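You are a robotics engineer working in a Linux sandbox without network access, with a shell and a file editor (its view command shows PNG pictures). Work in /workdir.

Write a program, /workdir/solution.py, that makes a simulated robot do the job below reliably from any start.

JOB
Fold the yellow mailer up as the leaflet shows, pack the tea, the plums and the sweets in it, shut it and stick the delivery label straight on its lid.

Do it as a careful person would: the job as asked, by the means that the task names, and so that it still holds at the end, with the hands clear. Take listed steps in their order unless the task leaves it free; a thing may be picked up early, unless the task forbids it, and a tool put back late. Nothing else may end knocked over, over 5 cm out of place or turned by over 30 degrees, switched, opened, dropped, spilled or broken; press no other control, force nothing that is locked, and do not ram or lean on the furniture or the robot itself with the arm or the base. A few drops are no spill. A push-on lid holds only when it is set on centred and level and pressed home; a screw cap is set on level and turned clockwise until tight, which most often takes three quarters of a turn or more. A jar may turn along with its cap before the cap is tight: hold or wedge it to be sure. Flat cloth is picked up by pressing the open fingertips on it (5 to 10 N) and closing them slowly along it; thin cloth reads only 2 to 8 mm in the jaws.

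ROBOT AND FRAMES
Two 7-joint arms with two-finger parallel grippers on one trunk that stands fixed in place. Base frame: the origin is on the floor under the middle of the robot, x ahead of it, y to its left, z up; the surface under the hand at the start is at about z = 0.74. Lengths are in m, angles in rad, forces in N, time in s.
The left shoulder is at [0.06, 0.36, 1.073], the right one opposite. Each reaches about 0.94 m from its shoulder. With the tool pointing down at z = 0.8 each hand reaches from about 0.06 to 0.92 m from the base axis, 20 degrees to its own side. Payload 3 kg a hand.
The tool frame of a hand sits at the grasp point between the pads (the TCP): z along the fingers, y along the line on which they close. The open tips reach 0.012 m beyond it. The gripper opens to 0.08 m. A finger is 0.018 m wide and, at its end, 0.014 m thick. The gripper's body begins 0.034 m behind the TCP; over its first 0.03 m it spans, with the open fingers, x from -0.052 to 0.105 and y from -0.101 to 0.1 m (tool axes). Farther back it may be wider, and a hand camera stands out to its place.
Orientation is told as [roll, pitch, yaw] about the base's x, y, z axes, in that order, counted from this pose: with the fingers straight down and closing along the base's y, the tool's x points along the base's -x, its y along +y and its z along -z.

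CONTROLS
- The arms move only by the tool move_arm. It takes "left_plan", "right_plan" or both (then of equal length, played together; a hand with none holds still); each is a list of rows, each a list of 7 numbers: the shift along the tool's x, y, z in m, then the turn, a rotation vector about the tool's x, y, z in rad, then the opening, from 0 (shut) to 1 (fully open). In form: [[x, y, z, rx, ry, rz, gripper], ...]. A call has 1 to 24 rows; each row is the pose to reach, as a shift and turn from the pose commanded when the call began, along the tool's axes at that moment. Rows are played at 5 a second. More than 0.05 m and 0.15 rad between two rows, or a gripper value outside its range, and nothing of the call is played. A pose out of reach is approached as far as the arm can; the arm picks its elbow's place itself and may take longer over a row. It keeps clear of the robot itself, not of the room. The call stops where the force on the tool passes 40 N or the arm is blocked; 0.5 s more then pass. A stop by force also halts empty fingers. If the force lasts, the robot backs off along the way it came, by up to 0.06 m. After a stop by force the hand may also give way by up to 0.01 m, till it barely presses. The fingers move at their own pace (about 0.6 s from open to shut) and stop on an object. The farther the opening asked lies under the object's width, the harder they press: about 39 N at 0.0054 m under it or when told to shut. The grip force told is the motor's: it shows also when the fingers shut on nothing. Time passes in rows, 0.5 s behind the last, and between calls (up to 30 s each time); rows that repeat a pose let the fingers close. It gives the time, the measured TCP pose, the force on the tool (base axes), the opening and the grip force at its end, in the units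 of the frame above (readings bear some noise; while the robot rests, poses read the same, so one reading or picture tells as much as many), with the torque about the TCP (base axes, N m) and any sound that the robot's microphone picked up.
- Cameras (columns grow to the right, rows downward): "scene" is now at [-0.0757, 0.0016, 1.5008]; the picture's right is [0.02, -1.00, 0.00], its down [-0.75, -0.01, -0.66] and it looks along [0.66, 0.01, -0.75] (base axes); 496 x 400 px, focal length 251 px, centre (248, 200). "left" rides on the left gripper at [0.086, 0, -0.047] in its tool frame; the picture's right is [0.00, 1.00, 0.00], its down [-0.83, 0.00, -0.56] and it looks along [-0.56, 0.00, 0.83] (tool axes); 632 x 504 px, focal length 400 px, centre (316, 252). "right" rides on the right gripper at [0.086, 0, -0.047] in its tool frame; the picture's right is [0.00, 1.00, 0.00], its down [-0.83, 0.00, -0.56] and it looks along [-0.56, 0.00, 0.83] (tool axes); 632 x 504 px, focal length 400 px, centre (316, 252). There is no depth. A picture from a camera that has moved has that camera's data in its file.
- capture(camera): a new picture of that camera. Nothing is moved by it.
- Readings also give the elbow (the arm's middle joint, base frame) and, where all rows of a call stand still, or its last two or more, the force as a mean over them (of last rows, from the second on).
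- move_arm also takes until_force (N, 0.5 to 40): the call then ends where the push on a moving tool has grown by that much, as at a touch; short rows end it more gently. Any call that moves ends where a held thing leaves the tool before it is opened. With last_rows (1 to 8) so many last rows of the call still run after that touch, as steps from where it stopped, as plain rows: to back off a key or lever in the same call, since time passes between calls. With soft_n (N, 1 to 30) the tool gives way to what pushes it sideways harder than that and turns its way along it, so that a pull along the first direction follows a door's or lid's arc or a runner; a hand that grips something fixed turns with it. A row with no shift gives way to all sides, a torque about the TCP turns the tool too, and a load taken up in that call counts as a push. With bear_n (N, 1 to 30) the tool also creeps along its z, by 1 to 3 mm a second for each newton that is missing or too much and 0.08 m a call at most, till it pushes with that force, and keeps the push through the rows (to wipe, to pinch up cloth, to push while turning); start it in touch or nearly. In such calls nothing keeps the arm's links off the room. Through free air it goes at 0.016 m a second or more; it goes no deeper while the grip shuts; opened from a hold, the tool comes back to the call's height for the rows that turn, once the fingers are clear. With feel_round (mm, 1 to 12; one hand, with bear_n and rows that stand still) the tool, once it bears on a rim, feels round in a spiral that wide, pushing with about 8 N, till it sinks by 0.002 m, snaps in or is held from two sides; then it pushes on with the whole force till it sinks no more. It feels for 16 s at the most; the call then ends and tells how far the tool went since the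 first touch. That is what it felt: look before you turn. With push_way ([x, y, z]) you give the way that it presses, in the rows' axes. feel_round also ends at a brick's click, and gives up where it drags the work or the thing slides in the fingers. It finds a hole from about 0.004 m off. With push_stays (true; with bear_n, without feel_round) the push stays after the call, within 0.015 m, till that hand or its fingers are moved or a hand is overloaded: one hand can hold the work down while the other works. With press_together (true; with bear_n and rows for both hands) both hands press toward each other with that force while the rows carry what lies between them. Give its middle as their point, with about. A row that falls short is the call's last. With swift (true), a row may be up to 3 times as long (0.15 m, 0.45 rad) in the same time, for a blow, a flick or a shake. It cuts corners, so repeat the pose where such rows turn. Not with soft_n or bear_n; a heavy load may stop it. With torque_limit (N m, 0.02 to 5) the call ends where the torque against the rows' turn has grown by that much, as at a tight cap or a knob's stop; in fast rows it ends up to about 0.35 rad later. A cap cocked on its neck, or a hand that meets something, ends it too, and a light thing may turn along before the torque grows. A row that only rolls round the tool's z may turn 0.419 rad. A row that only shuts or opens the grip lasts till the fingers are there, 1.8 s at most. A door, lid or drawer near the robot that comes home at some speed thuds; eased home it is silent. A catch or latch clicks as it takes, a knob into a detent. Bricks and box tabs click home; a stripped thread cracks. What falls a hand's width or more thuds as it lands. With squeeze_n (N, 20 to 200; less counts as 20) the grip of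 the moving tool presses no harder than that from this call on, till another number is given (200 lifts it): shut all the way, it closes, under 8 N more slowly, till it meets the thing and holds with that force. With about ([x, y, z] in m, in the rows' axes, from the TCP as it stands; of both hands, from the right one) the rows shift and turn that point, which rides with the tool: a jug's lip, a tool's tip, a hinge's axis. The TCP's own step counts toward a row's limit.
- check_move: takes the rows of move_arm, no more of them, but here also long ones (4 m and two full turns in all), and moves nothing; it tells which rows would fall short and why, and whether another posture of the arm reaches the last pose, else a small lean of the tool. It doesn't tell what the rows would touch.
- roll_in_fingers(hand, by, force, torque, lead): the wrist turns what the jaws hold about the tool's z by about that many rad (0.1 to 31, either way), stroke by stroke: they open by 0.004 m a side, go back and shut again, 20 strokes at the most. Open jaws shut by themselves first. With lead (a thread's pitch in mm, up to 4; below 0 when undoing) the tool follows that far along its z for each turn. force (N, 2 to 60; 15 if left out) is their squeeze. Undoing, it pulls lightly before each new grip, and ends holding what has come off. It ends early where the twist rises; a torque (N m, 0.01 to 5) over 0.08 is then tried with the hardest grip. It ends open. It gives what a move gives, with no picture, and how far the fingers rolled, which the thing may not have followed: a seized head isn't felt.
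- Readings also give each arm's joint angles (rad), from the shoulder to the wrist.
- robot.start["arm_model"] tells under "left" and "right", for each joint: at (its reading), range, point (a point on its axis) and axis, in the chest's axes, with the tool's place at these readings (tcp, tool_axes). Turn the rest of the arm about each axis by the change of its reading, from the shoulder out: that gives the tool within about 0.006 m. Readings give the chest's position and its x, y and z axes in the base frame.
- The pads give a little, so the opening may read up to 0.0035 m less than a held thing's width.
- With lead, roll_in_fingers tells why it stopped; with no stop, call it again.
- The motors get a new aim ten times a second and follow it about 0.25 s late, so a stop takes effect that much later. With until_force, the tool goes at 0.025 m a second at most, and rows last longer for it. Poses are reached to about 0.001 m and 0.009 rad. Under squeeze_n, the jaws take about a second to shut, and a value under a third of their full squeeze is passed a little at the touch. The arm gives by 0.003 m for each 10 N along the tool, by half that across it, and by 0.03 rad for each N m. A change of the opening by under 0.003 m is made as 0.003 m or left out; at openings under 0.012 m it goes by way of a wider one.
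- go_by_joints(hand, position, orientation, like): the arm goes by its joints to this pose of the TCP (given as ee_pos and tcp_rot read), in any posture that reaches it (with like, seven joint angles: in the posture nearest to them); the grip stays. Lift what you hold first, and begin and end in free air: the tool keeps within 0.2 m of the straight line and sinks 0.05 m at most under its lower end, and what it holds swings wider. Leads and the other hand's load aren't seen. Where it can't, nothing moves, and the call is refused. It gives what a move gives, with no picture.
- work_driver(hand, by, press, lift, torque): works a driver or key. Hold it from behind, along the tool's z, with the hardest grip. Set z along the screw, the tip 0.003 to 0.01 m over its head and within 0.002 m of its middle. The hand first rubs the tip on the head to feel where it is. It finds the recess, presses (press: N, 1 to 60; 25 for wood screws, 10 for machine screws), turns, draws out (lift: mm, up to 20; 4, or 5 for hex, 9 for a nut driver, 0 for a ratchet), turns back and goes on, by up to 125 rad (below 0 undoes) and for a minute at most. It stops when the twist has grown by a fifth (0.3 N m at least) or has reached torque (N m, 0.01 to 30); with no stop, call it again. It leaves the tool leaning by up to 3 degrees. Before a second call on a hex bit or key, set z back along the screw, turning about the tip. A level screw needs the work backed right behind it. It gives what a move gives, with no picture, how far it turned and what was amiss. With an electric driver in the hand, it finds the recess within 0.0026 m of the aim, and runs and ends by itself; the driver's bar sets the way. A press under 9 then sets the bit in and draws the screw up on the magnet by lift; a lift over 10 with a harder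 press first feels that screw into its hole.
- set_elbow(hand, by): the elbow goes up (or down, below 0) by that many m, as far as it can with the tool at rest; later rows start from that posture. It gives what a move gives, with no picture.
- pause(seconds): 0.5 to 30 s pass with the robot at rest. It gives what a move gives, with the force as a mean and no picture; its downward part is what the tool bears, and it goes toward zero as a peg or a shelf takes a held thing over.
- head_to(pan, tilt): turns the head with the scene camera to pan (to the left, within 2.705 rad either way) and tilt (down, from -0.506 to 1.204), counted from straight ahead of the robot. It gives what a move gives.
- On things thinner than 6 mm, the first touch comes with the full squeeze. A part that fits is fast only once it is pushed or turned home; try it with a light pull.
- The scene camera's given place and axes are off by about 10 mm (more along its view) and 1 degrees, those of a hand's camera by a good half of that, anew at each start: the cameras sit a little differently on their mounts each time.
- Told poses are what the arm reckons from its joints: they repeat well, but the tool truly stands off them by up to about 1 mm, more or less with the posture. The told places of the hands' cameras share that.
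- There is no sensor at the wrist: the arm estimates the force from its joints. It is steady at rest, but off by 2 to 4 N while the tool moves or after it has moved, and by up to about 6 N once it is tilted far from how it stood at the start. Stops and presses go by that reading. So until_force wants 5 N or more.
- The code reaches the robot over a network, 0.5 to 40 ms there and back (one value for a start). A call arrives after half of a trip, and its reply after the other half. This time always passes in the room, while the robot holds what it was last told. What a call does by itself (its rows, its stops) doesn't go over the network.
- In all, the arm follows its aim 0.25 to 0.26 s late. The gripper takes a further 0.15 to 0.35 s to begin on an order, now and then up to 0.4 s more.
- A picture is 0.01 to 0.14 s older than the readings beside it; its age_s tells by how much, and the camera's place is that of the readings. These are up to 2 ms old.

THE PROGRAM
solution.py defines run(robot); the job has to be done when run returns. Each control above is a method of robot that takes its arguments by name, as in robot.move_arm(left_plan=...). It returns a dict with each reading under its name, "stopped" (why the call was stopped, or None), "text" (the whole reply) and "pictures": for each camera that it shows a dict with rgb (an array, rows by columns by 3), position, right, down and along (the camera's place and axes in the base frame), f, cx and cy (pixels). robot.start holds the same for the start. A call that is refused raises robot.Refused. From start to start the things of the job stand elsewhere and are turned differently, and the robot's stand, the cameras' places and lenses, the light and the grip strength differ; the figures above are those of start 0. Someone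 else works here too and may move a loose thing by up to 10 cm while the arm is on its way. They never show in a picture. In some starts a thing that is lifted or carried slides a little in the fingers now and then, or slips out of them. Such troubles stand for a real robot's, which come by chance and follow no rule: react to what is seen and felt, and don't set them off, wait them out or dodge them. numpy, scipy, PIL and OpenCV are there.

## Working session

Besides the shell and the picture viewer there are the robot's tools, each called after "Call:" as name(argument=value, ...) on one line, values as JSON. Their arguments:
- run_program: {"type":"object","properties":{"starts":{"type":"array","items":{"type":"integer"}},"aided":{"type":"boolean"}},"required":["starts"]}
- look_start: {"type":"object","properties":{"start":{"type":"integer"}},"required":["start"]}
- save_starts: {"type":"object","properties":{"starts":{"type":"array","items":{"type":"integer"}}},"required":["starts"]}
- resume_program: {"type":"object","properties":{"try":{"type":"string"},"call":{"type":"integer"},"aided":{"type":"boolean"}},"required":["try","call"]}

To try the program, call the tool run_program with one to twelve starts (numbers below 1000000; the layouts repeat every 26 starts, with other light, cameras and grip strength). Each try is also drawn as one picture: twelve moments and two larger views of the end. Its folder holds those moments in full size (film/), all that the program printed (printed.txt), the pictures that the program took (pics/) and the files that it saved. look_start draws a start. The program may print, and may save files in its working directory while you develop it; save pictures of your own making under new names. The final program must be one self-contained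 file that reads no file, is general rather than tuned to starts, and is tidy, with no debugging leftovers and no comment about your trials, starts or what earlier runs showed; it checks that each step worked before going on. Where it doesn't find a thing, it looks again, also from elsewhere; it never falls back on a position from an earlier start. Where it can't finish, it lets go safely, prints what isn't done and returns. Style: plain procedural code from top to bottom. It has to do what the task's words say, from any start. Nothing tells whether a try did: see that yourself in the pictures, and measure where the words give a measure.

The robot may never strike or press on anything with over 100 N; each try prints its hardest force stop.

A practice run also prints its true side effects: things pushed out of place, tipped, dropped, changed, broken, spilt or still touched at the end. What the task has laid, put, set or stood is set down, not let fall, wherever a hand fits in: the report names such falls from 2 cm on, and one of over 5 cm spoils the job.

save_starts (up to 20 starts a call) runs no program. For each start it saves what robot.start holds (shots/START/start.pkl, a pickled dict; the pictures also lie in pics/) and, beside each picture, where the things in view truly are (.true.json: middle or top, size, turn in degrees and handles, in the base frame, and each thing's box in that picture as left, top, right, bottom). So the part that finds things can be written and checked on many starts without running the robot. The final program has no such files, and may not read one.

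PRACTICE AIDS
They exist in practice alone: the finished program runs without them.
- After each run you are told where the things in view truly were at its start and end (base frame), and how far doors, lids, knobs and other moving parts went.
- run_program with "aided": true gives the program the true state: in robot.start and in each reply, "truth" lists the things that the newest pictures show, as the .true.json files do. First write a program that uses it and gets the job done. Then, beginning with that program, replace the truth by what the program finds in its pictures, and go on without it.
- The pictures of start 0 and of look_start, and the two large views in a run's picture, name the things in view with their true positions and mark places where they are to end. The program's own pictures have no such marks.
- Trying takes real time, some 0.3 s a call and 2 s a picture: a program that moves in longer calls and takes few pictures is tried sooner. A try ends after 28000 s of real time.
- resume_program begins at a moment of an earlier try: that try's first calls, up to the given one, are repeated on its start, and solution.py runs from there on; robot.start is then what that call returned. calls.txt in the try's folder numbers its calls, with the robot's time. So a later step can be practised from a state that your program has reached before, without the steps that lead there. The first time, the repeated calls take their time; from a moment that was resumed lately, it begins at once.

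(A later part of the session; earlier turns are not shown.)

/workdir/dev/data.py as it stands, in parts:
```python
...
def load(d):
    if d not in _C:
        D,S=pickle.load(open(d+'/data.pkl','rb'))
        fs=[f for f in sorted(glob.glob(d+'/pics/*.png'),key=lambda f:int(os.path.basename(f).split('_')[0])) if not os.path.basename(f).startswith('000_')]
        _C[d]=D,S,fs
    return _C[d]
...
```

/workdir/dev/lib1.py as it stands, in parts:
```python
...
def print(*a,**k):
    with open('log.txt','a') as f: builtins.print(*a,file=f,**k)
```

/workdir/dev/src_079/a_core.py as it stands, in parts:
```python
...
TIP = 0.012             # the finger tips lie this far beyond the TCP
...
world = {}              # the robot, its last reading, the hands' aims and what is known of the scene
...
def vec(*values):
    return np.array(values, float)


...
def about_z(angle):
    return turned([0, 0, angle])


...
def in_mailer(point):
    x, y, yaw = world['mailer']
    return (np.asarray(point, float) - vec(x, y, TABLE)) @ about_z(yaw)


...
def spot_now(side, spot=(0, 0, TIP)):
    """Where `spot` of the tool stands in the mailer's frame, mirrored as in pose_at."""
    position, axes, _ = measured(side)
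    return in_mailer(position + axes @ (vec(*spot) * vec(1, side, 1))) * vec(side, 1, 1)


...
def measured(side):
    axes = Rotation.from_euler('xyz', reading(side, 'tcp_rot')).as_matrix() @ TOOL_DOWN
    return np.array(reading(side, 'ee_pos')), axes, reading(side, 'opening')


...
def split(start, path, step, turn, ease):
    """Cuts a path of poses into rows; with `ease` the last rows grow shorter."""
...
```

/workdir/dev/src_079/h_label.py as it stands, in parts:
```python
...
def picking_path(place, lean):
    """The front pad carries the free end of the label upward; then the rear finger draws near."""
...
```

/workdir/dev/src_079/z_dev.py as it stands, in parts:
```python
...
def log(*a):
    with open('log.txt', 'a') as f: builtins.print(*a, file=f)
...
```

```bash
cd /workdir && for s in 26 33 43; do echo == $s; grep -E "press[012]|pinch 0| out |eased|rolled|STOP.*limit" runs/079_start$s/log.txt | sed -E 's/M\[[^ ]* ?//; s/: .*\|/ |/' | cut -c1-120 | head -44; done
```

```text
== 26
   TEXT 104 left hand out of reach, approached as far as the arm can: row 6 (row 6: the arm would meet the robot's body;
t518 c287 press0 (89.2 75.4 95.6 tab 81.6 3.8) | l[1,1,22]w45.6 r[-5,-6,19]w18.0 
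t521 c289 pinch 0.0944 (90.1 66.9 113.0 tab 91.5 3.7) | l[1,0,22]w45.6 r[-3,2,3]w9.1 
t523 c291 out (90.2 65.4 114.4 tab 91.4 3.9) | l[2,0,22]w45.6 r[-9,1,6]w21.1 
t525 c292 press1 (89.7 80.2 100.1 tab 91.4 2.2) | l[2,1,22]w45.6 r[-3,-2,17]w20.4 click, click
t528 c293 press2 4.7 (89.6 89.6 90.9 tab 91.5 1.1) | l[2,1,21]w45.6 r[-3,-4,22]w20.2 
t530 c294 eased (89.5 88.4 90.9 tab 90.2 1.3) | l[1,0,22]w45.6 r[-2,0,1]w20.2 
t532 c295 press1 (90.4 89.0 90.9 tab 90.9 1.1) | l[2,1,22]w45.6 r[1,-5,14]w20.2 
t534 c296 press2 5.0 (90.4 89.3 90.9 tab 91.2 1.0) | l[2,1,21]w45.6 r[4,-8,23]w20.2 
t536 c297 rolled (89.5 88.3 91.0 tab 90.2 1.3) | l[1,0,22]w45.6 r[0,0,0]w24.0 
t616 c338 press0 (89.2 63.1 105.1 tab 79.2 5.7) | l[2,-1,26]w19.0 r[-1,2,2]w2.9 
t619 c341 pinch 0.0956 (90.5 58.1 121.4 tab 91.5 4.6) | l[-4,0,5]w8.9 r[3,0,3]w2.9 
t623 c343 out (90.4 53.5 122.5 tab 88.1 5.2) | l[7,-1,6]w20.4 r[-4,2,1]w2.9 
t625 c344 press1 (89.7 69.7 107.0 tab 87.9 3.6) | l[5,-1,21]w19.9 r[-5,3,0]w2.9 
t627 c345 press2 3.7 (89.6 70.4 106.3 tab 87.9 3.5) | l[3,-3,30]w19.9 r[-4,3,0]w2.9 
t630 c347 pinch 0.0962 (90.3 62.9 116.9 tab 91.5 4.2) | l[-3,0,2]w9.1 r[3,0,2]w2.9 
t633 c349 out (90.4 58.1 120.5 tab 90.5 4.7) | l[7,-1,4]w20.4 r[-4,2,0]w2.9 
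t635 c350 press1 (89.6 80.7 98.6 tab 90.3 2.2) | l[5,-2,19]w19.9 r[-4,2,1]w2.9 click, click
t637 c351 press2 4.1 (89.6 89.9 90.5 tab 91.4 1.1) | l[3,-4,28]w19.9 r[-4,3,0]w2.9 
t639 c352 eased (89.5 88.8 90.6 tab 90.4 1.2) | l[-1,0,0]w19.9 r[0,0,1]w2.9 
t641 c353 press1 (90.3 89.1 90.6 tab 90.7 1.1) | l[0,-1,17]w19.9 r[-1,0,0]w2.9 
t643 c354 press2 4.4 (90.4 89.7 90.6 tab 91.3 1.0) | l[-2,-3,28]w19.9 r[-1,1,-1]w2.9 
t646 c355 rolled (89.5 88.7 90.6 tab 90.2 1.2) | l[0,1,0]w24.0 r[-1,1,0]w2.9 
   STOP 504 stopped in row 11 (right hand): the force on the tool passed its limit at 40 N (the readings are from after 
   STOP 518 stopped in row 10 (right hand): the force on the tool passed its limit at 40 N (the readings are from after 
== 33
   STOP 123 stopped in row 5 (right hand): the force on the tool passed its limit at 43 N (the readings are from after t
   STOP 157 stopped in row 8 (right hand): the force on the tool passed its limit at 40 N (the readings are from after t
t622 c358 press0 (89.3 73.5 98.8 tab 83.1 3.7) | l[-2,1,21]w46.6 r[-3,-4,20]w17.8 
t624 c360 pinch 0.0943 (90.2 65.0 114.8 tab 91.4 3.9) | l[-2,0,21]w46.6 r[-3,0,4]w9.1 
t627 c362 out (90.3 62.1 117.6 tab 91.5 4.2) | l[-2,0,21]w46.6 r[-11,1,4]w21.1 
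t629 c363 press1 (89.7 79.7 100.6 tab 91.4 2.3) | l[-1,1,20]w46.6 r[-7,-3,16]w20.3 
t632 c364 press2 5.0 (89.6 89.8 90.6 tab 91.4 1.1) | l[-3,0,23]w46.4 r[-6,-6,25]w20.2 click, click
t634 c365 eased (89.5 88.7 90.6 tab 90.2 1.2) | l[-2,1,22]w46.2 r[1,1,2]w20.2 
t636 c366 press1 (90.4 88.7 90.6 tab 90.3 1.1) | l[-2,1,21]w46.4 r[1,-3,13]w20.2 
t638 c367 press2 5.0 (90.4 89.3 90.6 tab 90.9 1.0) | l[-3,-1,23]w46.4 r[2,-7,24]w20.2 
t640 c368 rolled (89.5 88.6 90.7 tab 90.2 1.2) | l[-2,1,21]w46.2 r[0,0,1]w24.2 
t721 c409 press0 (90.1 43.8 122.8 tab 78.9 7.7) | l[-3,-4,27]w18.6 r[-2,1,0]w2.9 
t725 c411 pinch 0.0951 (90.5 55.9 123.2 tab 91.2 4.9) | l[-5,1,3]w9.0 r[5,0,2]w2.9 
t728 c413 out (90.5 49.5 124.4 tab 86.1 5.8) | l[6,0,5]w20.3 r[-4,2,2]w2.9 
t730 c414 press1 (89.5 70.6 104.2 tab 85.8 3.7) | l[4,-4,18]w20.0 r[-5,3,1]w2.9 
t732 c415 press2 4.5 (89.5 70.8 104.0 tab 85.8 3.7) | l[3,-6,29]w19.8 r[-5,3,1]w2.9 
t736 c417 pinch 0.0952 (90.3 63.4 116.4 tab 91.5 4.1) | l[-3,2,2]w9.0 r[1,1,2]w2.9 
t738 c419 out (90.4 58.0 119.9 tab 89.8 4.7) | l[5,0,5]w20.2 r[-4,0,2]w2.9 
t740 c420 press1 (89.8 69.8 108.5 tab 89.6 3.5) | l[1,-4,21]w20.0 r[-4,1,0]w2.9 
t742 c421 press2 3.7 (89.8 70.0 108.2 tab 89.5 3.5) | l[1,-6,28]w20.0 r[-4,1,0]w2.9 
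t745 c423 pinch 0.0955 (90.3 63.9 115.9 tab 91.5 4.0) | l[-3,1,1]w9.0 r[2,1,-1]w2.9 
t748 c425 out (90.4 58.9 119.4 tab 90.2 4.6) | l[4,1,4]w20.2 r[-2,3,-1]w2.9 
t750 c426 press1 (89.9 69.6 109.2 tab 90.2 3.5) | l[1,-3,21]w20.0 r[-2,2,0]w2.9 
t752 c427 press2 3.6 (89.9 69.7 109.0 tab 90.0 3.5) | l[0,-5,29]w20.0 r[-2,2,1]w2.9 
t755 c429 pinch 0.0958 (90.2 64.0 115.8 tab 91.5 4.0) | l[-1,1,3]w9.0 r[1,1,-1]w2.9 
t758 c431 out (90.4 59.7 119.8 tab 91.4 4.5) | l[4,2,3]w20.5 r[-4,0,2]w2.9 
t760 c432 press1 (89.6 80.7 99.3 tab 91.1 2.2) | l[1,-2,17]w20.0 r[-5,1,1]w2.9 click, click
t762 c433 press2 4.7 (89.6 89.6 90.9 tab 91.5 1.1) | l[1,-3,25]w20.0 r[-5,1,1]w2.9 
t764 c434 eased (89.5 88.4 90.9 tab 90.2 1.3) | l[-1,2,2]w20.0 r[1,1,0]w2.9 
t766 c435 press1 (90.4 88.5 90.9 tab 90.4 1.1) | l[-2,2,16]w20.0 r[0,1,0]w2.9 
t768 c436 press2 4.7 (90.4 89.3 90.9 tab 91.2 1.0) | l[-4,-1,26]w20.0 r[0,2,-1]w2.9 
t771 c437 rolled (89.5 88.3 91.0 tab 90.2 1.3) | l[-1,2,0]w24.0 r[1,1,2]w2.9 
== 43
t534 c313 press0 (90.4 49.5 120.5 tab 82.0 6.4) | l[1,2,21]w46.0 r[0,1,19]w18.5 
t536 c315 pinch 0.0941 (90.5 56.1 123.0 tab 91.2 4.9) | l[2,2,22]w46.0 r[-3,1,1]w9.0 
t539 c317 out (90.5 53.1 124.0 tab 89.3 5.2) | l[3,0,21]w46.0 r[-9,0,1]w21.5 
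t541 c318 press1 (90.4 57.1 120.8 tab 89.8 4.8) | l[3,0,21]w46.0 r[-4,0,14]w20.3 
t543 c319 press2 5.0 (89.9 69.6 108.9 tab 89.8 3.5) | l[2,1,20]w46.0 r[-1,0,22]w20.0 
t547 c321 pinch 0.0942 (90.4 60.3 119.2 tab 91.4 4.4) | l[2,1,21]w46.0 r[0,1,1]w9.0 
t549 c323 out (90.5 57.7 121.5 tab 91.2 4.7) | l[2,1,21]w46.0 r[-7,1,0]w21.5 
t551 c324 press1 (89.8 74.0 106.2 tab 91.5 3.0) | l[2,1,21]w46.0 r[-2,1,13]w20.3 
t554 c325 press2 5.0 (90.1 80.5 99.8 tab 91.4 2.1) | l[2,1,20]w46.0 r[-1,1,20]w20.0 click, click
t556 c326 eased (89.6 79.5 99.7 tab 90.3 2.3) | l[2,1,21]w46.0 r[1,0,1]w20.0 
t558 c327 press1 (90.4 79.5 99.7 tab 90.3 2.2) | l[1,1,20]w46.0 r[4,-1,12]w20.0 
t560 c328 press2 5.0 (90.5 88.1 92.2 tab 91.3 1.2) | l[0,2,23]w46.0 r[7,0,20]w20.0 
t562 c329 rolled (89.5 87.1 92.3 tab 90.4 1.4) | l[1,2,22]w46.0 r[0,0,0]w24.0 
t642 c369 press0 (89.7 99.0 60.6 tab 69.7 3.9) | l[9,-3,34]w22.7 r[2,0,5]w3.0 
t645 c371 pinch 0.0917 (89.1 96.8 64.4 tab 71.3 3.9) | l[5,0,11]w21.7 r[-2,0,4]w3.0 
t649 c373 out (89.0 92.4 70.5 tab 73.0 3.9) | l[12,0,11]w22.2 r[-8,0,2]w3.0 
t652 c374 press1 (89.0 91.9 71.2 tab 73.2 3.9) | l[13,2,19]w22.5 r[-8,0,3]w3.0 
t654 c375 press2 4.1 (89.0 91.2 72.2 tab 73.5 3.8) | l[12,-1,29]w22.7 r[-10,1,0]w3.0 
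t657 c377 pinch 0.0922 (88.9 89.2 75.1 tab 74.4 3.8) | l[-2,3,-1]w22.0 r[0,-1,4]w3.0 
t660 c379 out (88.9 88.1 76.5 tab 74.7 3.9) | l[11,0,1]w22.0 r[-11,1,1]w3.0 
t662 c380 press1 (88.9 87.5 77.5 tab 75.1 3.8) | l[11,-3,19]w21.7 r[-13,1,1]w3.0 
t664 c381 press2 4.0 (88.9 87.3 77.7 tab 75.1 3.9) | l[11,-5,31]w21.5 r[-13,1,1]w3.0 
t668 c383 pinch 0.0931 (88.9 86.3 79.2 tab 75.7 3.8) | l[-1,3,-1]w21.0 r[1,-1,5]w3.0 
t670 c385 out (88.9 85.5 80.3 tab 76.0 3.9) | l[10,0,1]w21.0 r[-11,1,2]w3.0 
t672 c386 press1 (88.9 85.2 80.8 tab 76.2 3.8) | l[9,-4,18]w21.0 r[-13,1,1]w3.0 
t674 c387 press2 4.3 (88.9 85.2 80.9 tab 76.3 3.8) | l[9,-8,32]w21.0 r[-13,1,1]w3.0 
t677 c389 pinch 0.0933 (88.9 83.8 82.8 tab 76.8 3.8) | l[-2,3,0]w20.0 r[-1,-2,4]w3.0 
t681 c392 out (89.0 79.2 89.7 tab 79.3 3.8) | l[11,-1,5]w22.0 r[-10,1,0]w3.0 
t683 c393 press1 (89.0 79.1 89.9 tab 79.4 3.8) | l[9,-2,23]w22.0 r[-11,1,-1]w3.0 
t685 c394 press2 3.1 (89.0 79.1 89.9 tab 79.4 3.8) | l[9,-5,31]w22.0 r[-11,1,0]w3.0 
t689 c396 pinch 0.0961 (90.3 70.7 109.4 tab 91.5 3.3) | l[-6,0,1]w9.2 r[4,-2,3]w3.0 
t692 c398 out (89.9 69.4 109.3 tab 90.1 3.5) | l[1,-2,1]w20.5 r[-3,0,2]w3.0 
t693 c399 press1 (89.9 69.5 109.2 tab 90.1 3.5) | l[2,-8,24]w20.5 r[-5,1,1]w3.0 
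t695 c400 press2 2.8 (89.9 69.5 109.1 tab 89.9 3.5) | l[2,-9,32]w20.5 r[-5,1,1]w3.0 
t698 c401 rolled (89.8 69.6 108.7 tab 89.6 3.5) | l[0,2,0]w24.5 r[-1,0,2]w3.0 
t734 c424 press0 (89.1 77.7 92.0 tab 80.2 3.8) | l[3,-3,23]w17.7 r[-3,0,0]w3.0 
t737 c426 pinch 0.0958 (90.1 70.1 109.9 tab 91.4 3.4) | l[-2,2,0]w9.2 r[2,-1,1]w3.0 
t740 c428 out (89.9 69.3 109.4 tab 90.1 3.5) | l[5,0,1]w21.0 r[-5,1,1]w3.0 
t742 c429 press1 (89.9 69.5 109.3 tab 90.2 3.5) | l[4,-3,23]w20.8 r[-6,1,1]w3.0 
t743 c430 press2 3.1 (89.9 69.5 109.2 tab 90.1 3.5) | l[4,-5,31]w20.8 r[-6,1,1]w3.0 
t746 c432 pinch 0.0961 (89.9 73.7 106.5 tab 91.5 3.0) | l[0,2,1]w9.2 r[0,-1,1]w3.0 
t749 c434 out (89.7 77.5 102.8 tab 91.5 2.6) | l[3,1,0]w21.0 r[-4,0,1]w3.0 
t751 c435 press1 (89.6 85.4 95.0 tab 91.5 1.6) | l[4,-2,15]w21.0 r[-5,1,1]w3.0 click, click
t753 c436 press2 5.0 (89.6 90.4 90.0 tab 91.4 1.0) | l[5,-4,27]w20.8 r[-6,1,1]w3.0 
```

```bash
cd /workdir && echo == 43; awk '/DONE folding the side walls/{n++} n==1' runs/079_start43/log.txt | head -22 | cut -c1-150; echo == 34; grep -B16 -A12 "FAILED" runs/079_start34/log.txt | cut -c1-170
```

```text
== 43
t574 c337 DONE folding the side walls
t580 c340 pinched front: M[-1,-0,0]t1 | r[0,0,2]w3.0 
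t581 c341 tipped: M[-1,-0,0]t6 | r[0,-1,1]w3.0 
t589 c344 under: M[-2,0,0]t1 Ltop=4 Lout=8 Linn=3 | l[-1,2,0]w80.0 r[-1,-1,4]w3.0 
t591 c345 flap 42: M[-4,1,0]t2 Ltop=33 Lout=16 Linn=14 | l[-1,3,-1]w30.5 r[2,-1,6]w3.0 
t593 c346 flap up: M[-4,1,0]t2 Ltop=30 Lout=14 Linn=8 | l[-1,2,0]w16.8 r[1,-1,6]w3.0 
t596 c348 raised: M[-1,2,0]t0 Ltop=10 Lout=77 Linn=-4 Lfe=88 | l[-2,-1,0]w3.0 r[1,0,6]w3.0 
t598 c349 down: M[-1,1,0]t0 Ltop=19 Lout=28 Linn=3 Lfe=81 | l[-2,0,2]w3.0 r[1,0,4]w3.0 
t601 c350 bent: M[-2,2,0]t0 Ltop=63 Lout=10 Linn=34 Lbe=82 | l[1,-2,3]w3.0 r[-1,1,4]w3.0 
t608 c352 up: M[-2,2,-1]t0 Ltop=27 Lout=75 Linn=11 Lfe=88 | l[0,-3,-1]w3.0 r[1,2,7]w3.0 
t618 c356 flap rest: M[-1,-0,0]t0 Ltop=33 Lout=40 Linn=16 Lfe=83 | l[1,1,2]w29.7 r[-1,0,4]w3.0 
t622 c360 LOOK2 fit0.98 at 0.447 0.322 -114 err[-0.6,-2.6,0.2] Lout=40-0 Ltop=33-33 Linn=16+36 || 
t626 c361 corner: M[-3,0,-0]t0 | l[1,2,1]w59.7 r[-1,0,5]w3.0 
t630 c362 outer up: M[-3,0,-0]t0 Ltop=44 Lout=73 Linn=20 Lfe=88 | l[0,1,2]w59.7 r[0,0,5]w3.0 
t632 c363 beside: M[-2,-0,-0]t0 Ltop=60 Lout=78 Linn=28 Lbe=88 | l[0,1,2]w59.7 r[1,0,5]w3.0 
t633 c364 level: M[-2,-0,-0]t0 Ltop=58 Lout=90 Linn=26 Lbe=90 Lfe=90 | l[-4,3,0]w45.5 r[2,0,5]w3.0 
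t636 c365 t0: M[-1,0,-0]t0 Ltop=86 Linn=29 | l[-3,1,3]w41.0 r[3,0,6]w3.0 
t637 c366 z30: M[-1,0,-1]t0 Ltop=99 Linn=52 | l[-5,0,8]w25.3 r[4,-1,6]w3.0 
t642 c369 press0 (89.7 99.0 60.6 tab 69.7 3.9): M[-1,0,-1]t0 Linn=61 | l[9,-3,34]w22.7 r[2,0,5]w3.0 
t645 c371 pinch 0.0917 (89.1 96.8 64.4 tab 71.3 3.9): M[-3,-0,-0]t0 Ltop=97 Linn=64 | l[5,0,11]w21.7 r[-2,0,4]w3.0 
t649 c373 out (89.0 92.4 70.5 tab 73.0 3.9): M[-5,-0,-0]t0 Ltop=92 Linn=70 | l[12,0,11]w22.2 r[-8,0,2]w3.0 
t652 c374 press1 (89.0 91.9 71.2 tab 73.2 3.9): M[-5,-0,-0]t0 | l[13,2,19]w22.5 r[-8,0,3]w3.0 
== 34
t386 c214 tipped: M[-0,-1,-0]t6 Lout=3 front=68 | l[1,3,-2]w2.9 
t394 c217 under: M[-0,-0,-0]t0 Lout=1 Rinn=4 Rtop=4 Rout=8 front=72 | l[0,1,2]w2.9 r[0,0,-1]w80.0 
t396 c218 flap 42: M[1,-0,-0]t0 Rinn=8 Rtop=9 Rout=33 | l[-1,2,1]w2.9 r[-2,-1,-2]w30.0 
t398 c219 flap up: M[-0,-0,-0]t0 Rinn=6 Rtop=7 Rout=29 | l[-1,1,0]w2.9 r[-2,1,-1]w16.1 
t401 c221 raised: M[-0,-0,-0]t0 Rinn=3 Rtop=4 Rout=76 | l[-1,2,2]w2.9 r[0,-2,-1]w2.9 
t403 c222 down: M[-0,-0,-0]t0 Rinn=11 Rtop=10 Rout=29 | l[2,1,1]w2.9 r[-2,0,2]w2.9 
t406 c223 bent: M[-0,-0,-0]t0 Rinn=85 Rtop=12 Rout=12 | l[0,1,2]w2.9 r[1,-2,1]w2.9 
t413 c225 up: M[-0,-0,-0]t0 Rinn=38 Rtop=1 Rout=76 | l[-1,1,1]w2.9 r[3,-2,4]w2.9 
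t422 c229 flap rest: M[-0,-0,-0]t0 Rinn=48 Rout=41 | l[0,1,1]w2.9 r[0,0,-2]w29.8 
t434 c238 LOOK3 fit0.90 at 0.540 0.100 -96 err[-0.2,0.2,0.0] Rout=41-1 Rinn=48+2 || 
t444 c242 B hover: M[0,0,-0]t0 | l[2,4,-3]w80.0 
t452 c248 B bite: M[0,0,-0]t0 lid=-1 back=85 front=88 | l[0,4,18]w39.0 
t458 c251 B hover: M[3,2,-1]t0 back=74 front=76 | l[2,4,-2]w80.0 
t467 c258 B bite: M[3,4,-2]t0 Lbe=80 Lfe=78 back=78 front=88 | l[3,2,1]w46.8 
t469 c259 B hold: M[3,4,-2]t0 front=91 | l[2,5,21]w45.1 
t469 c261 LOOK2 fit0.88 at 0.543 0.097 -98 err[1.4,-0.0,-0.1] front=91+38 back=78+1 || 
   FAILED fold_side_wall (1,) the walls were not drawn upright
t469 c262 at failure: M[0,-1,0]t0 | l[2,5,21]w45.1 
t477 c268 LOOK3 fit0.92 at 0.543 0.097 -98 err[0.2,0.9,0.1] front=76+3 back=74+0 Rout=40-1 Rinn=48+2 Lfe=76+7 || Lfe=76 back=74 front=76
t486 c272 B hover: M[3,0,-0]t0 | l[2,4,-2]w79.8 
t494 c278 B bite: M[2,-2,-0]t0 Lbe=78 Lfe=73 back=92 front=92 | l[3,7,13]w41.4 
t500 c281 B hover: M[4,-1,-1]t0 back=74 front=76 | l[2,5,-2]w80.0 
t511 c288 B bite: M[4,-1,-1]t0 back=89 front=88 | l[4,4,1]w46.6 
t513 c289 B hold: M[4,-1,-1]t0 front=90 | l[2,4,22]w45.0 
t513 c291 LOOK2 fit0.90 at 0.542 0.094 -99 err[-0.1,0.6,-0.1] front=90+32 back=89+1 Lfe=73+9 || 
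t517 c292 corner: M[1,0,0]t0 | l[2,4,22]w45.0 r[-1,-1,1]w59.8 
t521 c293 outer up: M[1,0,0]t0 Rinn=62 Rtop=4 Rout=74 | l[2,4,22]w45.0 r[1,1,0]w59.8 
t523 c294 beside: M[1,0,0]t0 Rinn=85 Rtop=9 Rout=78 | l[2,4,21]w45.1 r[1,2,0]w60.0 
t524 c295 level: M[1,0,0]t0 Rbe=90 Rout=90 Rfe=90 | l[2,4,21]w45.0 r[3,1,3]w45.4 
```

```bash
cd /workdir && echo == 26; awk '/DONE shutting/{n++} n==1' runs/079_start26/log.txt | cut -c1-190 | head -40; echo == 28; grep -B8 -A6 "FAILED crease" runs/079_start28/log.txt | cut -c1-150;  awk '/DONE packing the tea/{n++} n==1' runs/079_start28/log.txt | cut -c1-150 | head -40
```

```text
== 26
t894 c497 DONE shutting the lid
label [ 0.4847 -0.3785 -1.6495] (0.06082630157470703, 0.08045196533203125) [[54, 54]] 1.5381138
posture [ 0.01 -0.56 -0.06  2.82 -0.07  0.58 -1.48] every row is in reach
posture [ 0.01 -0.56 -0.06  2.82 -0.07  0.58 -1.48] every row is in reach
   STOP 504 stopped in row 11 (right hand): the force on the tool passed its limit at 40 N (the readings are from after th
   FAILED stick_label () stopped in row 11 (right hand): the force on the tool passed its limit at 40 N (the readings are from after the stop); the commanded pose is now the measured one
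t907 c505 at failure: M[0,-0,-0]t0 | r[0,2,0]w28.3 
t914 c511 LOOK3 fit1.00 at 0.541 0.101 -85 err[0.4,0.6,0.4] lid=92+14 || 
label [ 0.4849 -0.3786 -1.6489] (0.06123395636677742, 0.08054737001657486) [[52, 52]] 1.5429038
posture [-0.   -0.55 -0.04  2.81 -0.05  0.59 -1.5 ] every row is in reach
posture [-0.   -0.55 -0.04  2.81 -0.05  0.59 -1.5 ] every row is in reach
   STOP 518 stopped in row 10 (right hand): the force on the tool passed its limit at 40 N (the readings are from after th
   FAILED stick_label () stopped in row 10 (right hand): the force on the tool passed its limit at 40 N (the readings are from after the stop); the commanded pose is now the measured one
t926 c519 at failure: M[1,-0,-0]t0 | r[0,-1,-1]w28.3 
t933 c525 LOOK3 fit1.00 at 0.541 0.101 -85 err[0.4,0.7,0.4] lid=92+14 || 
label [ 0.4851 -0.3782 -1.649 ] (0.06091665104031563, 0.08101560920476913) [[54, 54]] 1.545392
posture [-0.   -0.55 -0.04  2.82 -0.06  0.58 -1.49] every row is in reach
posture [-0.   -0.55 -0.04  2.82 -0.06  0.58 -1.49] every row is in reach
t951 c534 label raised 35: M[1,-0,-0]t0 | r[-1,1,2]w28.3 label[473. -99.  82.] y-10 t0 [0.815, 0.829] 
t953 c535 label lifted: M[1,-0,-0]t0 | r[1,-1,0]w22.3 label[473. -99.  83.] y-10 t0 [0.815, 0.83] 
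t959 c536 label pinched: M[1,-0,-0]t0 | r[1,0,2]w1.0 label[474. -96.  86.] y-10 t0 [0.815, 0.837] 
t964 c538 label peeled: M[1,-0,-0]t0 | r[0,2,1]w0.7 label[ 470. -116.  198.] y-9 t75 [0.899, 0.976] 
   feeder [0.48 0.5  0.51]
posture [ 0.8   0.19 -0.02  2.07 -0.79  0.53 -0.26] every row is in reach
t970 c543 label over: M[1,-0,-0]t0 | r[0,0,1]w0.7 label[ 20.  12. 118.] y1 t58 [0.824, 0.892] 
t975 c544 label touching: M[1,-0,-0]t0 | r[-1,-1,2]w0.7 label[19. -0. 81.] y1 t24 [0.803, 0.839] 
t978 c545 label down: M[1,-0,-0]t0 | r[-1,0,1]w0.7 label[20.  7. 76.] y-0 t0 [0.802, 0.83] 
t980 c546 label opened: M[1,-0,-0]t0 | r[-1,2,2]w30.0 label[20.  8. 76.] y-0 t0 [0.802, 0.829] 
t983 c547 label pinned: M[1,-0,-0]t0 | r[-1,1,1]w30.0 label[20.  9. 75.] y-0 t0 [0.802, 0.829] 
t986 c548 label peeled: M[1,-0,-0]t0 | r[-1,3,4]w78.5 label[19. -3. 62.] y-0 t0 [0.801, 0.804] 
t988 c549 label off: M[1,-0,-0]t0 | r[0,0,-1]w78.2 label[19. -3. 62.] y-0 t0 [0.801, 0.804] 
t991 c554 LOOK3 fit0.99 at 0.541 0.101 -85 err[2.8,0.2,0.0] lid=91+15 || 
   label seen [18.7 -5.5] [61.5 81. ] -0.0
t999 c559 label pressed: M[-0,-3,-0]t0 | r[0,0,1]w20.9 label[19. -4. 62.] y-0 t0 [0.801, 0.804] 
t1006 c563 label pressed: M[-0,-3,-0]t0 | r[-1,0,2]w20.9 label[19. -4. 62.] y-0 t0 [0.801, 0.804] 
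t1014 c567 label pressed: M[-0,-3,-0]t0 | r[0,0,2]w20.9 label[18. -4. 62.] y-0 t0 [0.8, 0.804] 
t1022 c574 LOOK3 fit1.00 at 0.541 0.101 -85 err[3.1,0.8,-0.1] lid=92+14 || 
   label seen [19.2 -5.2] [80.5 61.5] 90.0
t1022 c576 label end: M[0,-3,0]t0 |  label[18. -5. 62.] y0 t0 [0.8, 0.804] 
t1022 c576 DONE sticking the label on
== 28
t22 c19 DONE choosing where to work
    plums at [-264.  -95.   11.] tilt 0 err [ 1.8 -0.3] -0.3
    plums at [-264.  -95.   11.] tilt 0 err [1.4 0.2] -0.4
t33 c26 gripped plums: M[0,-1,-0]t0 | l[1,-2,0]w38.7 
    sweets at [-394.  -36.    9.] tilt 0 err [ 1.2 -0.2] -0.4
    sweets at [-394.  -36.    9.] tilt 0 err [ 1.  -0.6] 0.2
t56 c40 gripped sweets: M[0,-1,-0]t0 | l[-1,-1,-2]w39.4 
   STOP 42 stopped in row 7 (left hand): the held thing left the tool; the commanded pose is now the measured one
   FAILED crease_back_wall () the carton slipped out of the fingers
t60 c44 at failure: M[0,-1,-0]t0 | l[1,0,0]w5.1 
t66 c51 LOOK3 fit0.96 at 0.528 -0.043 -104 err[1.3,-0.2,0.1] back=-0-0 rock=0-0 || 
    sweets at [-501.  -47.    9.] tilt 0 err [ 0.6 -1.2] 1.0
    sweets at [-501.  -47.    9.] tilt 0 err [ 0.4 -0.9] 0.3
    sweets at [-501.  -47.    9.] tilt 0 err [ 0.3 -0.6] -0.5
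t89 c66 gripped sweets: M[0,-1,-0]t0 | l[1,-1,0]w39.4 
t681 c392 DONE packing the tea
    plums at [-226. -152.   11.] tilt 0 err [1.4 0.4] -0.5
    plums at [-226. -152.   11.] tilt 0 err [1.1 0.5] -0.5
t689 c399 gripped plums: M[0,-2,-0]t0 | l[0,-1,0]w38.7 
   STOP 401 stopped in row 13 (left hand): the held thing left the tool; the commanded pose is now the measured one
   FAILED pack_carton ('plums',) the carton slipped out of the fingers
t696 c403 at failure: M[0,-2,-0]t0 | l[0,0,-2]w0.0 
t703 c410 LOOK3 fit0.90 at 0.534 0.079 -96 err[1.8,-0.3,0.0]  || 
   share plums 0.0
    plums at [-129.  -19.   11.] tilt 0 err [-1.9  0.6] -1.6
    plums at [-129.  -19.   11.] tilt 0 err [0.7 0. ] 0.2
    plums at [-129.  -19.   11.] tilt 0 err [0.5 0. ] 0.3
   FAILED pack_carton ('plums',) the fingers met something beside the plums
t720 c423 at failure: M[-12,-4,-1]t0 Ltop=88 | l[0,-1,0]w56.0 
t726 c429 LOOK3 fit0.91 at 0.533 0.091 -97 err[1.9,-0.4,-0.4]  || 
   share plums 0.0
    plums at [-120.  -20.   11.] tilt 0 err [0.4 0.4] -0.9
    plums at [-120.  -20.   11.] tilt 0 err [-0.2 -0. ] -1.0
t746 c440 gripped plums: M[-4,-3,-1]t0 Linn=92 | l[2,-3,4]w48.3 
   FAILED pack_carton ('plums',) the plums was not gripped
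t746 c441 at failure: M[-4,-3,-1]t0 | l[2,-3,4]w48.3 
t754 c449 LOOK3 fit0.90 at 0.533 0.097 -98 err[1.2,-0.8,-0.2]  || 
   share plums 0.0
    plums at [-120.  -20.   11.] tilt 0 err [0.6 0.3] -0.5
    plums at [-120.  -20.   11.] tilt 0 err [-0.1  0. ] -0.9
   FAILED pack_carton ('plums',) the fingers met something beside the plums
t768 c460 at failure: M[-2,-3,-1]t0 Ltop=86 | l[0,-1,0]w56.0 
t774 c466 LOOK3 fit0.90 at 0.532 0.100 -99 err[1.7,-0.6,0.1]  || 
   share plums 0.0
    plums at [-120.  -20.   11.] tilt 0 err [0.3 0.8] -0.2
    plums at [-120.  -20.   11.] tilt 0 err [0.4 0.1] -0.6
   FAILED pack_carton ('plums',) the fingers met something beside the plums
t789 c477 at failure: M[-3,-2,-0]t0 | l[1,-2,1]w56.0 
```

```bash
cd /workdir && for d in runs/078_* runs/079_*; do echo "$d $(grep -m1 'edge 24' $d/log.txt | sed -E 's/^.*M\[/M[/; s/ .*\|//') || $(grep -m1 'edge 36' $d/log.txt | sed -E 's/^.*\|//') $(grep -c 'FAILED raise_front' $d/log.txt)"; done | sed -E 's/w[0-9.]+//g'
python3 - <<'E'
import re,glob
for f in sorted(glob.glob('/workdir/runs/07[2589]_*/log.txt')):
    st={}; n=0
    for l in open(f):
        if 'LOOK' in l: l2=l.split('||')[-1]
        else: l2=l
        if 'tipped' in l: ears=(st.get('Lfe'),st.get('Lbe'),st.get('Rfe'),st.get('Rbe'))
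        st.update({k:int(v) for k,v in re.findall(r'(\w+)=(-?\d+)',l2)})
        if 'flap 42' in l:
            n+=1
            s='R' if n==1 else 'L'
            print(f.split('/')[-2][:3]+'_'+f.split('start')[1][:2] if n==1 else '', s, ears[2:] if n==1 else ears[:2], 'out',st.get(s+'out'),'top',st.get(s+'top'), end=' ')
    if n: print()
E
sed -n '498,506p' runs/079_start26/calls.txt | tr '\n' ';'; ls runs/079_start26/pics | tail -32 | tr '\n' ' '
```

```text
runs/078_start29 M[-0,0,1]t0 l[-3,-2,26] r[2,-4,-3]  ||  l[-3,-3,23] r[1,-3,2]  1
runs/078_start30 M[1,1,0]t0 l[-6,-6,28] r[3,-3,-5]  ||  l[-5,-2,21] r[3,-4,-2]  1
runs/078_start42 M[1,0,1]t0 l[-1,-4,26] r[-1,-2,-3]  ||  l[-4,-4,21] r[-2,-3,1]  0
runs/078_start43 M[-2,2,-0]t0 l[-3,-3,27] r[2,-4,-3]  ||  l[-3,0,22] r[0,-2,0]  0
runs/078_start44 M[-1,-0,-0]t0 l[-4,-4,-5] r[4,-2,26]  ||  l[-1,0,-3] r[4,-5,21]  0
runs/078_start49 M[1,2,1]t0 l[-2,-5,28] r[1,-4,-6]  ||  l[-3,-5,22] r[2,-4,-2]  0
runs/078_start50 M[0,1,-1]t0 l[-1,-2,-6] r[3,-8,28]  ||  l[1,-2,0] r[3,-5,23]  0
runs/079_start26 M[-1,2,-1]t0 l[0,-3,-4] r[1,-6,27]  ||  l[1,-1,-1] r[0,-4,23]  0
runs/079_start28 M[-1,1,-1]t0 l[-1,-4,-2] r[2,-3,27]  ||  l[0,-5,-2] r[5,-4,22]  0
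runs/079_start31 M[-1,2,-1]t0 l[0,-4,-4] r[-1,-7,26]  ||  l[1,-1,0] r[2,-7,21]  0
runs/079_start33 M[-1,2,-1]t0 l[-3,-1,-3] r[2,-5,26]  ||  l[-1,-1,0] r[-1,-4,21]  2
runs/079_start34 M[0,1,-0]t0 l[-1,-2,-4] r[3,-4,26]  ||  l[0,-2,0] r[0,-6,23]  0
runs/079_start36 M[-1,1,0]t0 l[-1,-7,26] r[2,-1,-2]  ||  l[-2,-3,21] r[1,-3,1]  0
runs/079_start37 M[0,0,0]t0 l[-1,-3,28] r[2,-4,-2]  ||  l[-2,-2,22] r[1,-3,1]  0
runs/079_start43 M[-2,2,0]t0 l[-2,-2,27] r[2,-3,-3]  ||  l[-4,-2,23] r[1,-2,0]  0
075_27 R (82, 82) out 33 top 8  L (82, 81) out 32 top 10 
075_29 R (81, 82) out 31 top 11 
075_42 R (81, 82) out 32 top 10 
075_48 R (81, 81) out 33 top 9  L (81, 86) out 33 top 9 
078_29 R (86, 87) out 32 top 9  L (76, 80) out 29 top 13 
078_30 R (85, 87) out 30 top 12  L (83, 83) out 33 top 9 
078_42 R (87, 86) out 33 top 9  L (66, 75) out 13 top 36 
078_44 R (86, 86) out 32 top 9  L (79, 80) out 29 top 12 
078_49 R (86, 86) out 33 top 8  L (81, 81) out 33 top 10 
078_50 R (86, 88) out 34 top 9  L (81, 83) out 33 top 10 
079_26 R (86, 86) out 32 top 9  L (79, 80) out 31 top 11 
079_28 R (86, 86) out 33 top 9  L (83, 83) out 32 top 10 
079_31 R (86, 86) out 30 top 12  L (79, 81) out 31 top 11 
079_33 R (87, 86) out 33 top 8  L (81, 82) out 32 top 11 
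079_34 R (88, 87) out 33 top 9  L (71, 78) out 17 top 29 
079_36 R (86, 85) out 32 top 10  L (78, 80) out 32 top 10 
079_37 R (86, 87) out 33 top 8  L (71, 73) out 17 top 29 
079_43 R (84, 85) out 33 top 8  L (69, 72) out 16 top 33 
498 897.9 s move_arm;499 897.9 s capture;500 900.5 s go_by_joints;501 900.5 s check_move;502 900.5 s check_move;503 903.9 s move_arm;504 906.8 s move_arm;505 906.8 s capture;506 908.0 s move_arm;560_scene.json 560_scene.png 564_scene.json 564_scene.png 565_right.json 565_right.png 566_left.json 566_left.png 568_right.json 568_right.png 580_right.json 580_right.png 594_scene.json 594_scene.png 595_right.json 595_right.png 596_left.json 596_left.png 597_right.json 597_right.png 598_left.json 598_left.png 614_scene.json 614_scene.png 615_right.json 615_right.png 616_left.json 616_left.png 617_right.json 617_right.png 618_left.json 618_left.png 
```

```bash
cd /workdir && for s in 37 43 28; do echo == $s; awk '/B hover/{n++} /DONE folding the side walls/{m++} n>=1&&m==0' runs/079_start$s/log.txt | grep -E "B |Lfe|Lbe" | cut -c1-150; done; ls runs/079_start26/pics | awk -F_ '$1>520 && $1<560' | grep png | tr '\n' ' '
```

```text
== 37
t507 c275 B hover: M[1,-0,0]t0 | l[0,1,-1]w79.9 
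t515 c281 B bite: M[1,-0,0]t0 front=89 back=85 lid=-0 Lbe=81 | l[-3,0,17]w38.8 
t520 c284 B hover: M[2,-1,-1]t0 front=76 back=73 | l[0,-1,1]w79.6 
t531 c291 B bite: M[2,1,-1]t0 front=88 Lfe=76 back=88 Lbe=78 | l[0,0,2]w47.3 
t533 c292 B hold: M[2,1,-1]t0 | l[-1,-1,22]w46.2 
t533 c294 LOOK2 fit0.72 at 0.539 0.200 -115 err[-0.9,-0.7,0.4] front=90+30 back=88+1 Lfe=76+8 Lbe=78+8 || 
t573 c314 press2 5.0 (90.5 89.0 91.3 tab 91.3 1.1): M[-1,0,-0]t0 Lbe=76 | l[-1,0,22]w45.9 r[8,-5,24]w20.1 
t575 c315 rolled (89.5 88.0 91.4 tab 90.4 1.3): M[-1,0,-0]t0 Lfe=74 | l[-1,-1,23]w45.9 r[1,1,-1]w24.1 
t587 c323 LOOK3 fit0.94 at 0.539 0.200 -115 err[0.9,-0.5,0.3] Rout=90+0 Lfe=71+13 Lbe=73+12 || Lfe=71 Lbe=73
== 43
t484 c283 B hover: M[-2,1,0]t0 | l[-1,3,0]w80.0 
t492 c289 B bite: M[-2,1,0]t0 back=86 front=89 lid=-1 Lbe=79 Lfe=78 | l[-3,2,19]w39.0 
t498 c292 B hover: M[0,1,0]t0 back=77 front=76 | l[0,4,1]w80.0 
t508 c299 B bite: M[0,1,-1]t0 back=88 front=88 Lbe=76 Lfe=75 | l[2,1,4]w47.0 
t510 c300 B hold: M[0,1,-1]t0 | l[0,1,21]w46.0 
t510 c302 LOOK2 fit0.86 at 0.448 0.322 -115 err[-3.8,0.3,1.5] front=90+37 back=88-0 Lfe=75+9 Lbe=76+8 || 
t539 c317 out (90.5 53.1 124.0 tab 89.3 5.2): M[-0,4,-0]t0 Rtop=53 Lfe=73 | l[3,0,21]w46.0 r[-9,0,1]w21.5 
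t547 c321 pinch 0.0942 (90.4 60.3 119.2 tab 91.4 4.4): M[-0,4,-0]t0 Rtop=60 Rinn=119 Lbe=74 Lfe=72 | l[2,1,21]w46.0 r[0,1,1]w9.0 
t574 c337 LOOK3 fit0.94 at 0.448 0.321 -114 err[-1.3,-1.0,-0.0] Rout=90-1 Lfe=69+15 Lbe=72+11 || Lbe=72 Lfe=69
== 28
t467 c269 B hover: M[-0,-1,0]t0 | l[0,-3,1]w80.0 
t474 c275 B bite: M[0,-1,0]t0 lid=-1 back=85 front=87 | l[-3,-2,20]w39.0 
t480 c278 B hover: M[1,-1,0]t0 back=73 front=76 | l[1,-4,1]w80.0 
t490 c285 B bite: M[1,1,0]t0 back=89 front=89 | l[0,-4,3]w47.0 
t492 c286 B hold: M[1,1,0]t0 | l[-2,-3,23]w45.4 
t507 c294 z30: M[-1,-2,1]t0 Rinn=141 Lfe=86 Lbe=86 | l[-1,-3,23]w45.4 r[3,2,8]w25.3 
t544 c316 LOOK3 fit0.94 at 0.533 0.079 -96 err[2.1,-0.7,-0.3] Rout=90+2 || Lfe=83 Lbe=83
536_scene.png 537_right.png 538_left.png 540_right.png 546_scene.png 550_scene.png 551_right.png 552_left.png 554_right.png 
```

```bash
cd /workdir && cat > /tmp/b1.py <<'E'
import glob,pickle,numpy as np,os
os.makedirs('/tmp/x',exist_ok=True); os.chdir('/tmp/x')
for f in sorted(glob.glob('/workdir/dev/src/*.py')): exec(compile(open(f).read(),f,'exec'))
for d in sorted(glob.glob('/workdir/runs/07[89]_*')):
    D,S=pickle.load(open(d+'/data.pkl','rb'))
    for r in D:
        if r['kind']=='look' and r['panels']==('front','back'):
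            world.update(r['world']); world['reading']=S[r['shots'][0]]['reading']
            est=spot_now(-1,(-0.009,0,0.003)); t=r['true']['yellow mailer']
            ax=about_z(-world['mailer'][2])@measured(-1)[1]
            world['mailer']=vec(*t['centre'][:2],world['mailer'][2]); tr=spot_now(-1,(-0.009,0,0.003))
            print(d[-11:],np.round(est*1000,1),np.round(tr*1000,1),'lean',round(np.degrees(np.arccos(-ax[2,2])),1),r['true']['front ear',-1]['now'],r['true']['back ear',-1]['now'],'yaw',t['yaw'])
E
python3 /tmp/b1.py
```

```text
078_start29 [102.7   1.   58.7] [104.4  -0.5  58.7] lean 78.1 76.8 81.4 yaw -107.0
078_start30 [103.1   1.2  58.3] [105.1   1.8  58.3] lean 78.4 79.4 80.9 yaw -114.0
078_start42 [103.    0.2  58.2] [104.1  -2.2  58.2] lean 78.8 78.3 80.4 yaw -102.0
078_start42 [102.6   0.5  57.8] [105.4   1.   57.8] lean 78.5 68.9 77.0 yaw -104.0
078_start44 [101.8   0.3  58.9] [104.    0.8  58.9] lean 78.2 80.3 81.9 yaw -91.0
078_start49 [102.1   1.1  58.8] [104.7  -0.4  58.8] lean 78.8 79.3 81.2 yaw -115.0
078_start50 [102.1   0.6  58.8] [105.2  -1.7  58.8] lean 78.2 79.2 81.2 yaw -91.0
079_start26 [102.7   0.4  58.6] [103.5  -0.4  58.6] lean 78.4 78.9 80.5 yaw -85.0
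079_start28 [101.7   0.9  58.4] [102.9  -0.1  58.4] lean 78.4 83.6 83.6 yaw -96.0
079_start31 [102.2   1.   59.3] [102.6  -0.9  59.3] lean 78.3 78.7 81.2 yaw -91.0
079_start33 [102.4   0.9  58.4] [103.   -0.8  58.4] lean 78.6 80.1 81.3 yaw -90.0
079_start34 [103.    0.6  58.5] [105.8  -2.9  58.5] lean 78.6 77.6 80.2 yaw -98.0
079_start34 [102.4   0.6  57. ] [106.5   1.2  57. ] lean 78.9 73.1 79.1 yaw -99.0
079_start36 [103.5   1.1  58.9] [105.1  -2.5  58.9] lean 78.3 74.4 78.0 yaw -97.0
079_start37 [104.    1.   58.1] [106.4   0.3  58.1] lean 78.3 75.5 77.5 yaw -115.0
079_start43 [103.6   0.6  57.8] [104.1  -0.4  57.8] lean 78.1 74.9 76.1 yaw -115.0
```

```bash
cd /workdir && python3 -c "
from PIL import Image
a=Image.open('runs/079_start26/pics/540_right.png');b=Image.open('runs/079_start26/pics/546_scene.png')
m=Image.new('RGB',(632+496,504));m.paste(a,(0,0));m.paste(b,(632,0));m.save('m1.png')"
cat > /tmp/b2.py <<'E'
import glob,pickle,numpy as np,os
os.chdir('/tmp/x')
for f in sorted(glob.glob('/workdir/dev/src/*.py')): exec(compile(open(f).read(),f,'exec'))
D,S=pickle.load(open('/workdir/runs/079_start26/data.pkl','rb'))
place=vec(0.4847,-0.3785,-1.6495); world['mailer']=place
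for s in S:
    if s['call'] in(505,519):
        world['reading']=s['reading']; print(s['call'],np.round(spot_now(1,(0,0.0142,TIP))*1000,1),np.round(spot_now(1,(0,-0.0142,TIP))*1000,1),s['reading']['right_joint angles'],s['reading']['right_force'],s['reading']['right_tcp_rot'],s['reading']['stopped'])
p=picking_path(place,35)
for q in p[:3]: print(np.round(in_mailer(q[0]+q[1]@vec(0,q[2]/2,TIP))*1000,1),np.round(in_mailer(q[0]+q[1]@vec(0,-q[2]/2,TIP))*1000,1))
E
python3 /tmp/b2.py
```

```text
505 [  1.2 -37.8  60. ] [  1.3 -14.5  76.3] [1.496, -0.737, -1.908, 2.74, -2.484, 0.576, 0.262] [1.6, 0.2, -0.2] [-0.611, 0.002, 1.489] stopped in row 11 (right hand): the force on the tool passed its limit at 40 N (the readings are from after the stop); the commanded pose is now the measured one
519 [  0.7 -37.1  60. ] [  0.8 -13.8  76.4] [1.497, -0.74, -1.908, 2.738, -2.487, 0.578, 0.264] [-0.5, -0.1, -1.0] [-0.613, 0.0, 1.49] stopped in row 10 (right hand): the force on the tool passed its limit at 40 N (the readings are from after the stop); the commanded pose is now the measured one
[ -0.  -60.6  92.3] [  0.  -37.1 108.8]
[ -0.  -37.7  59.5] [ -0.  -14.2  76. ]
[ -0.  -32.8  63. ] [ 0.  -9.3 79.4]
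```

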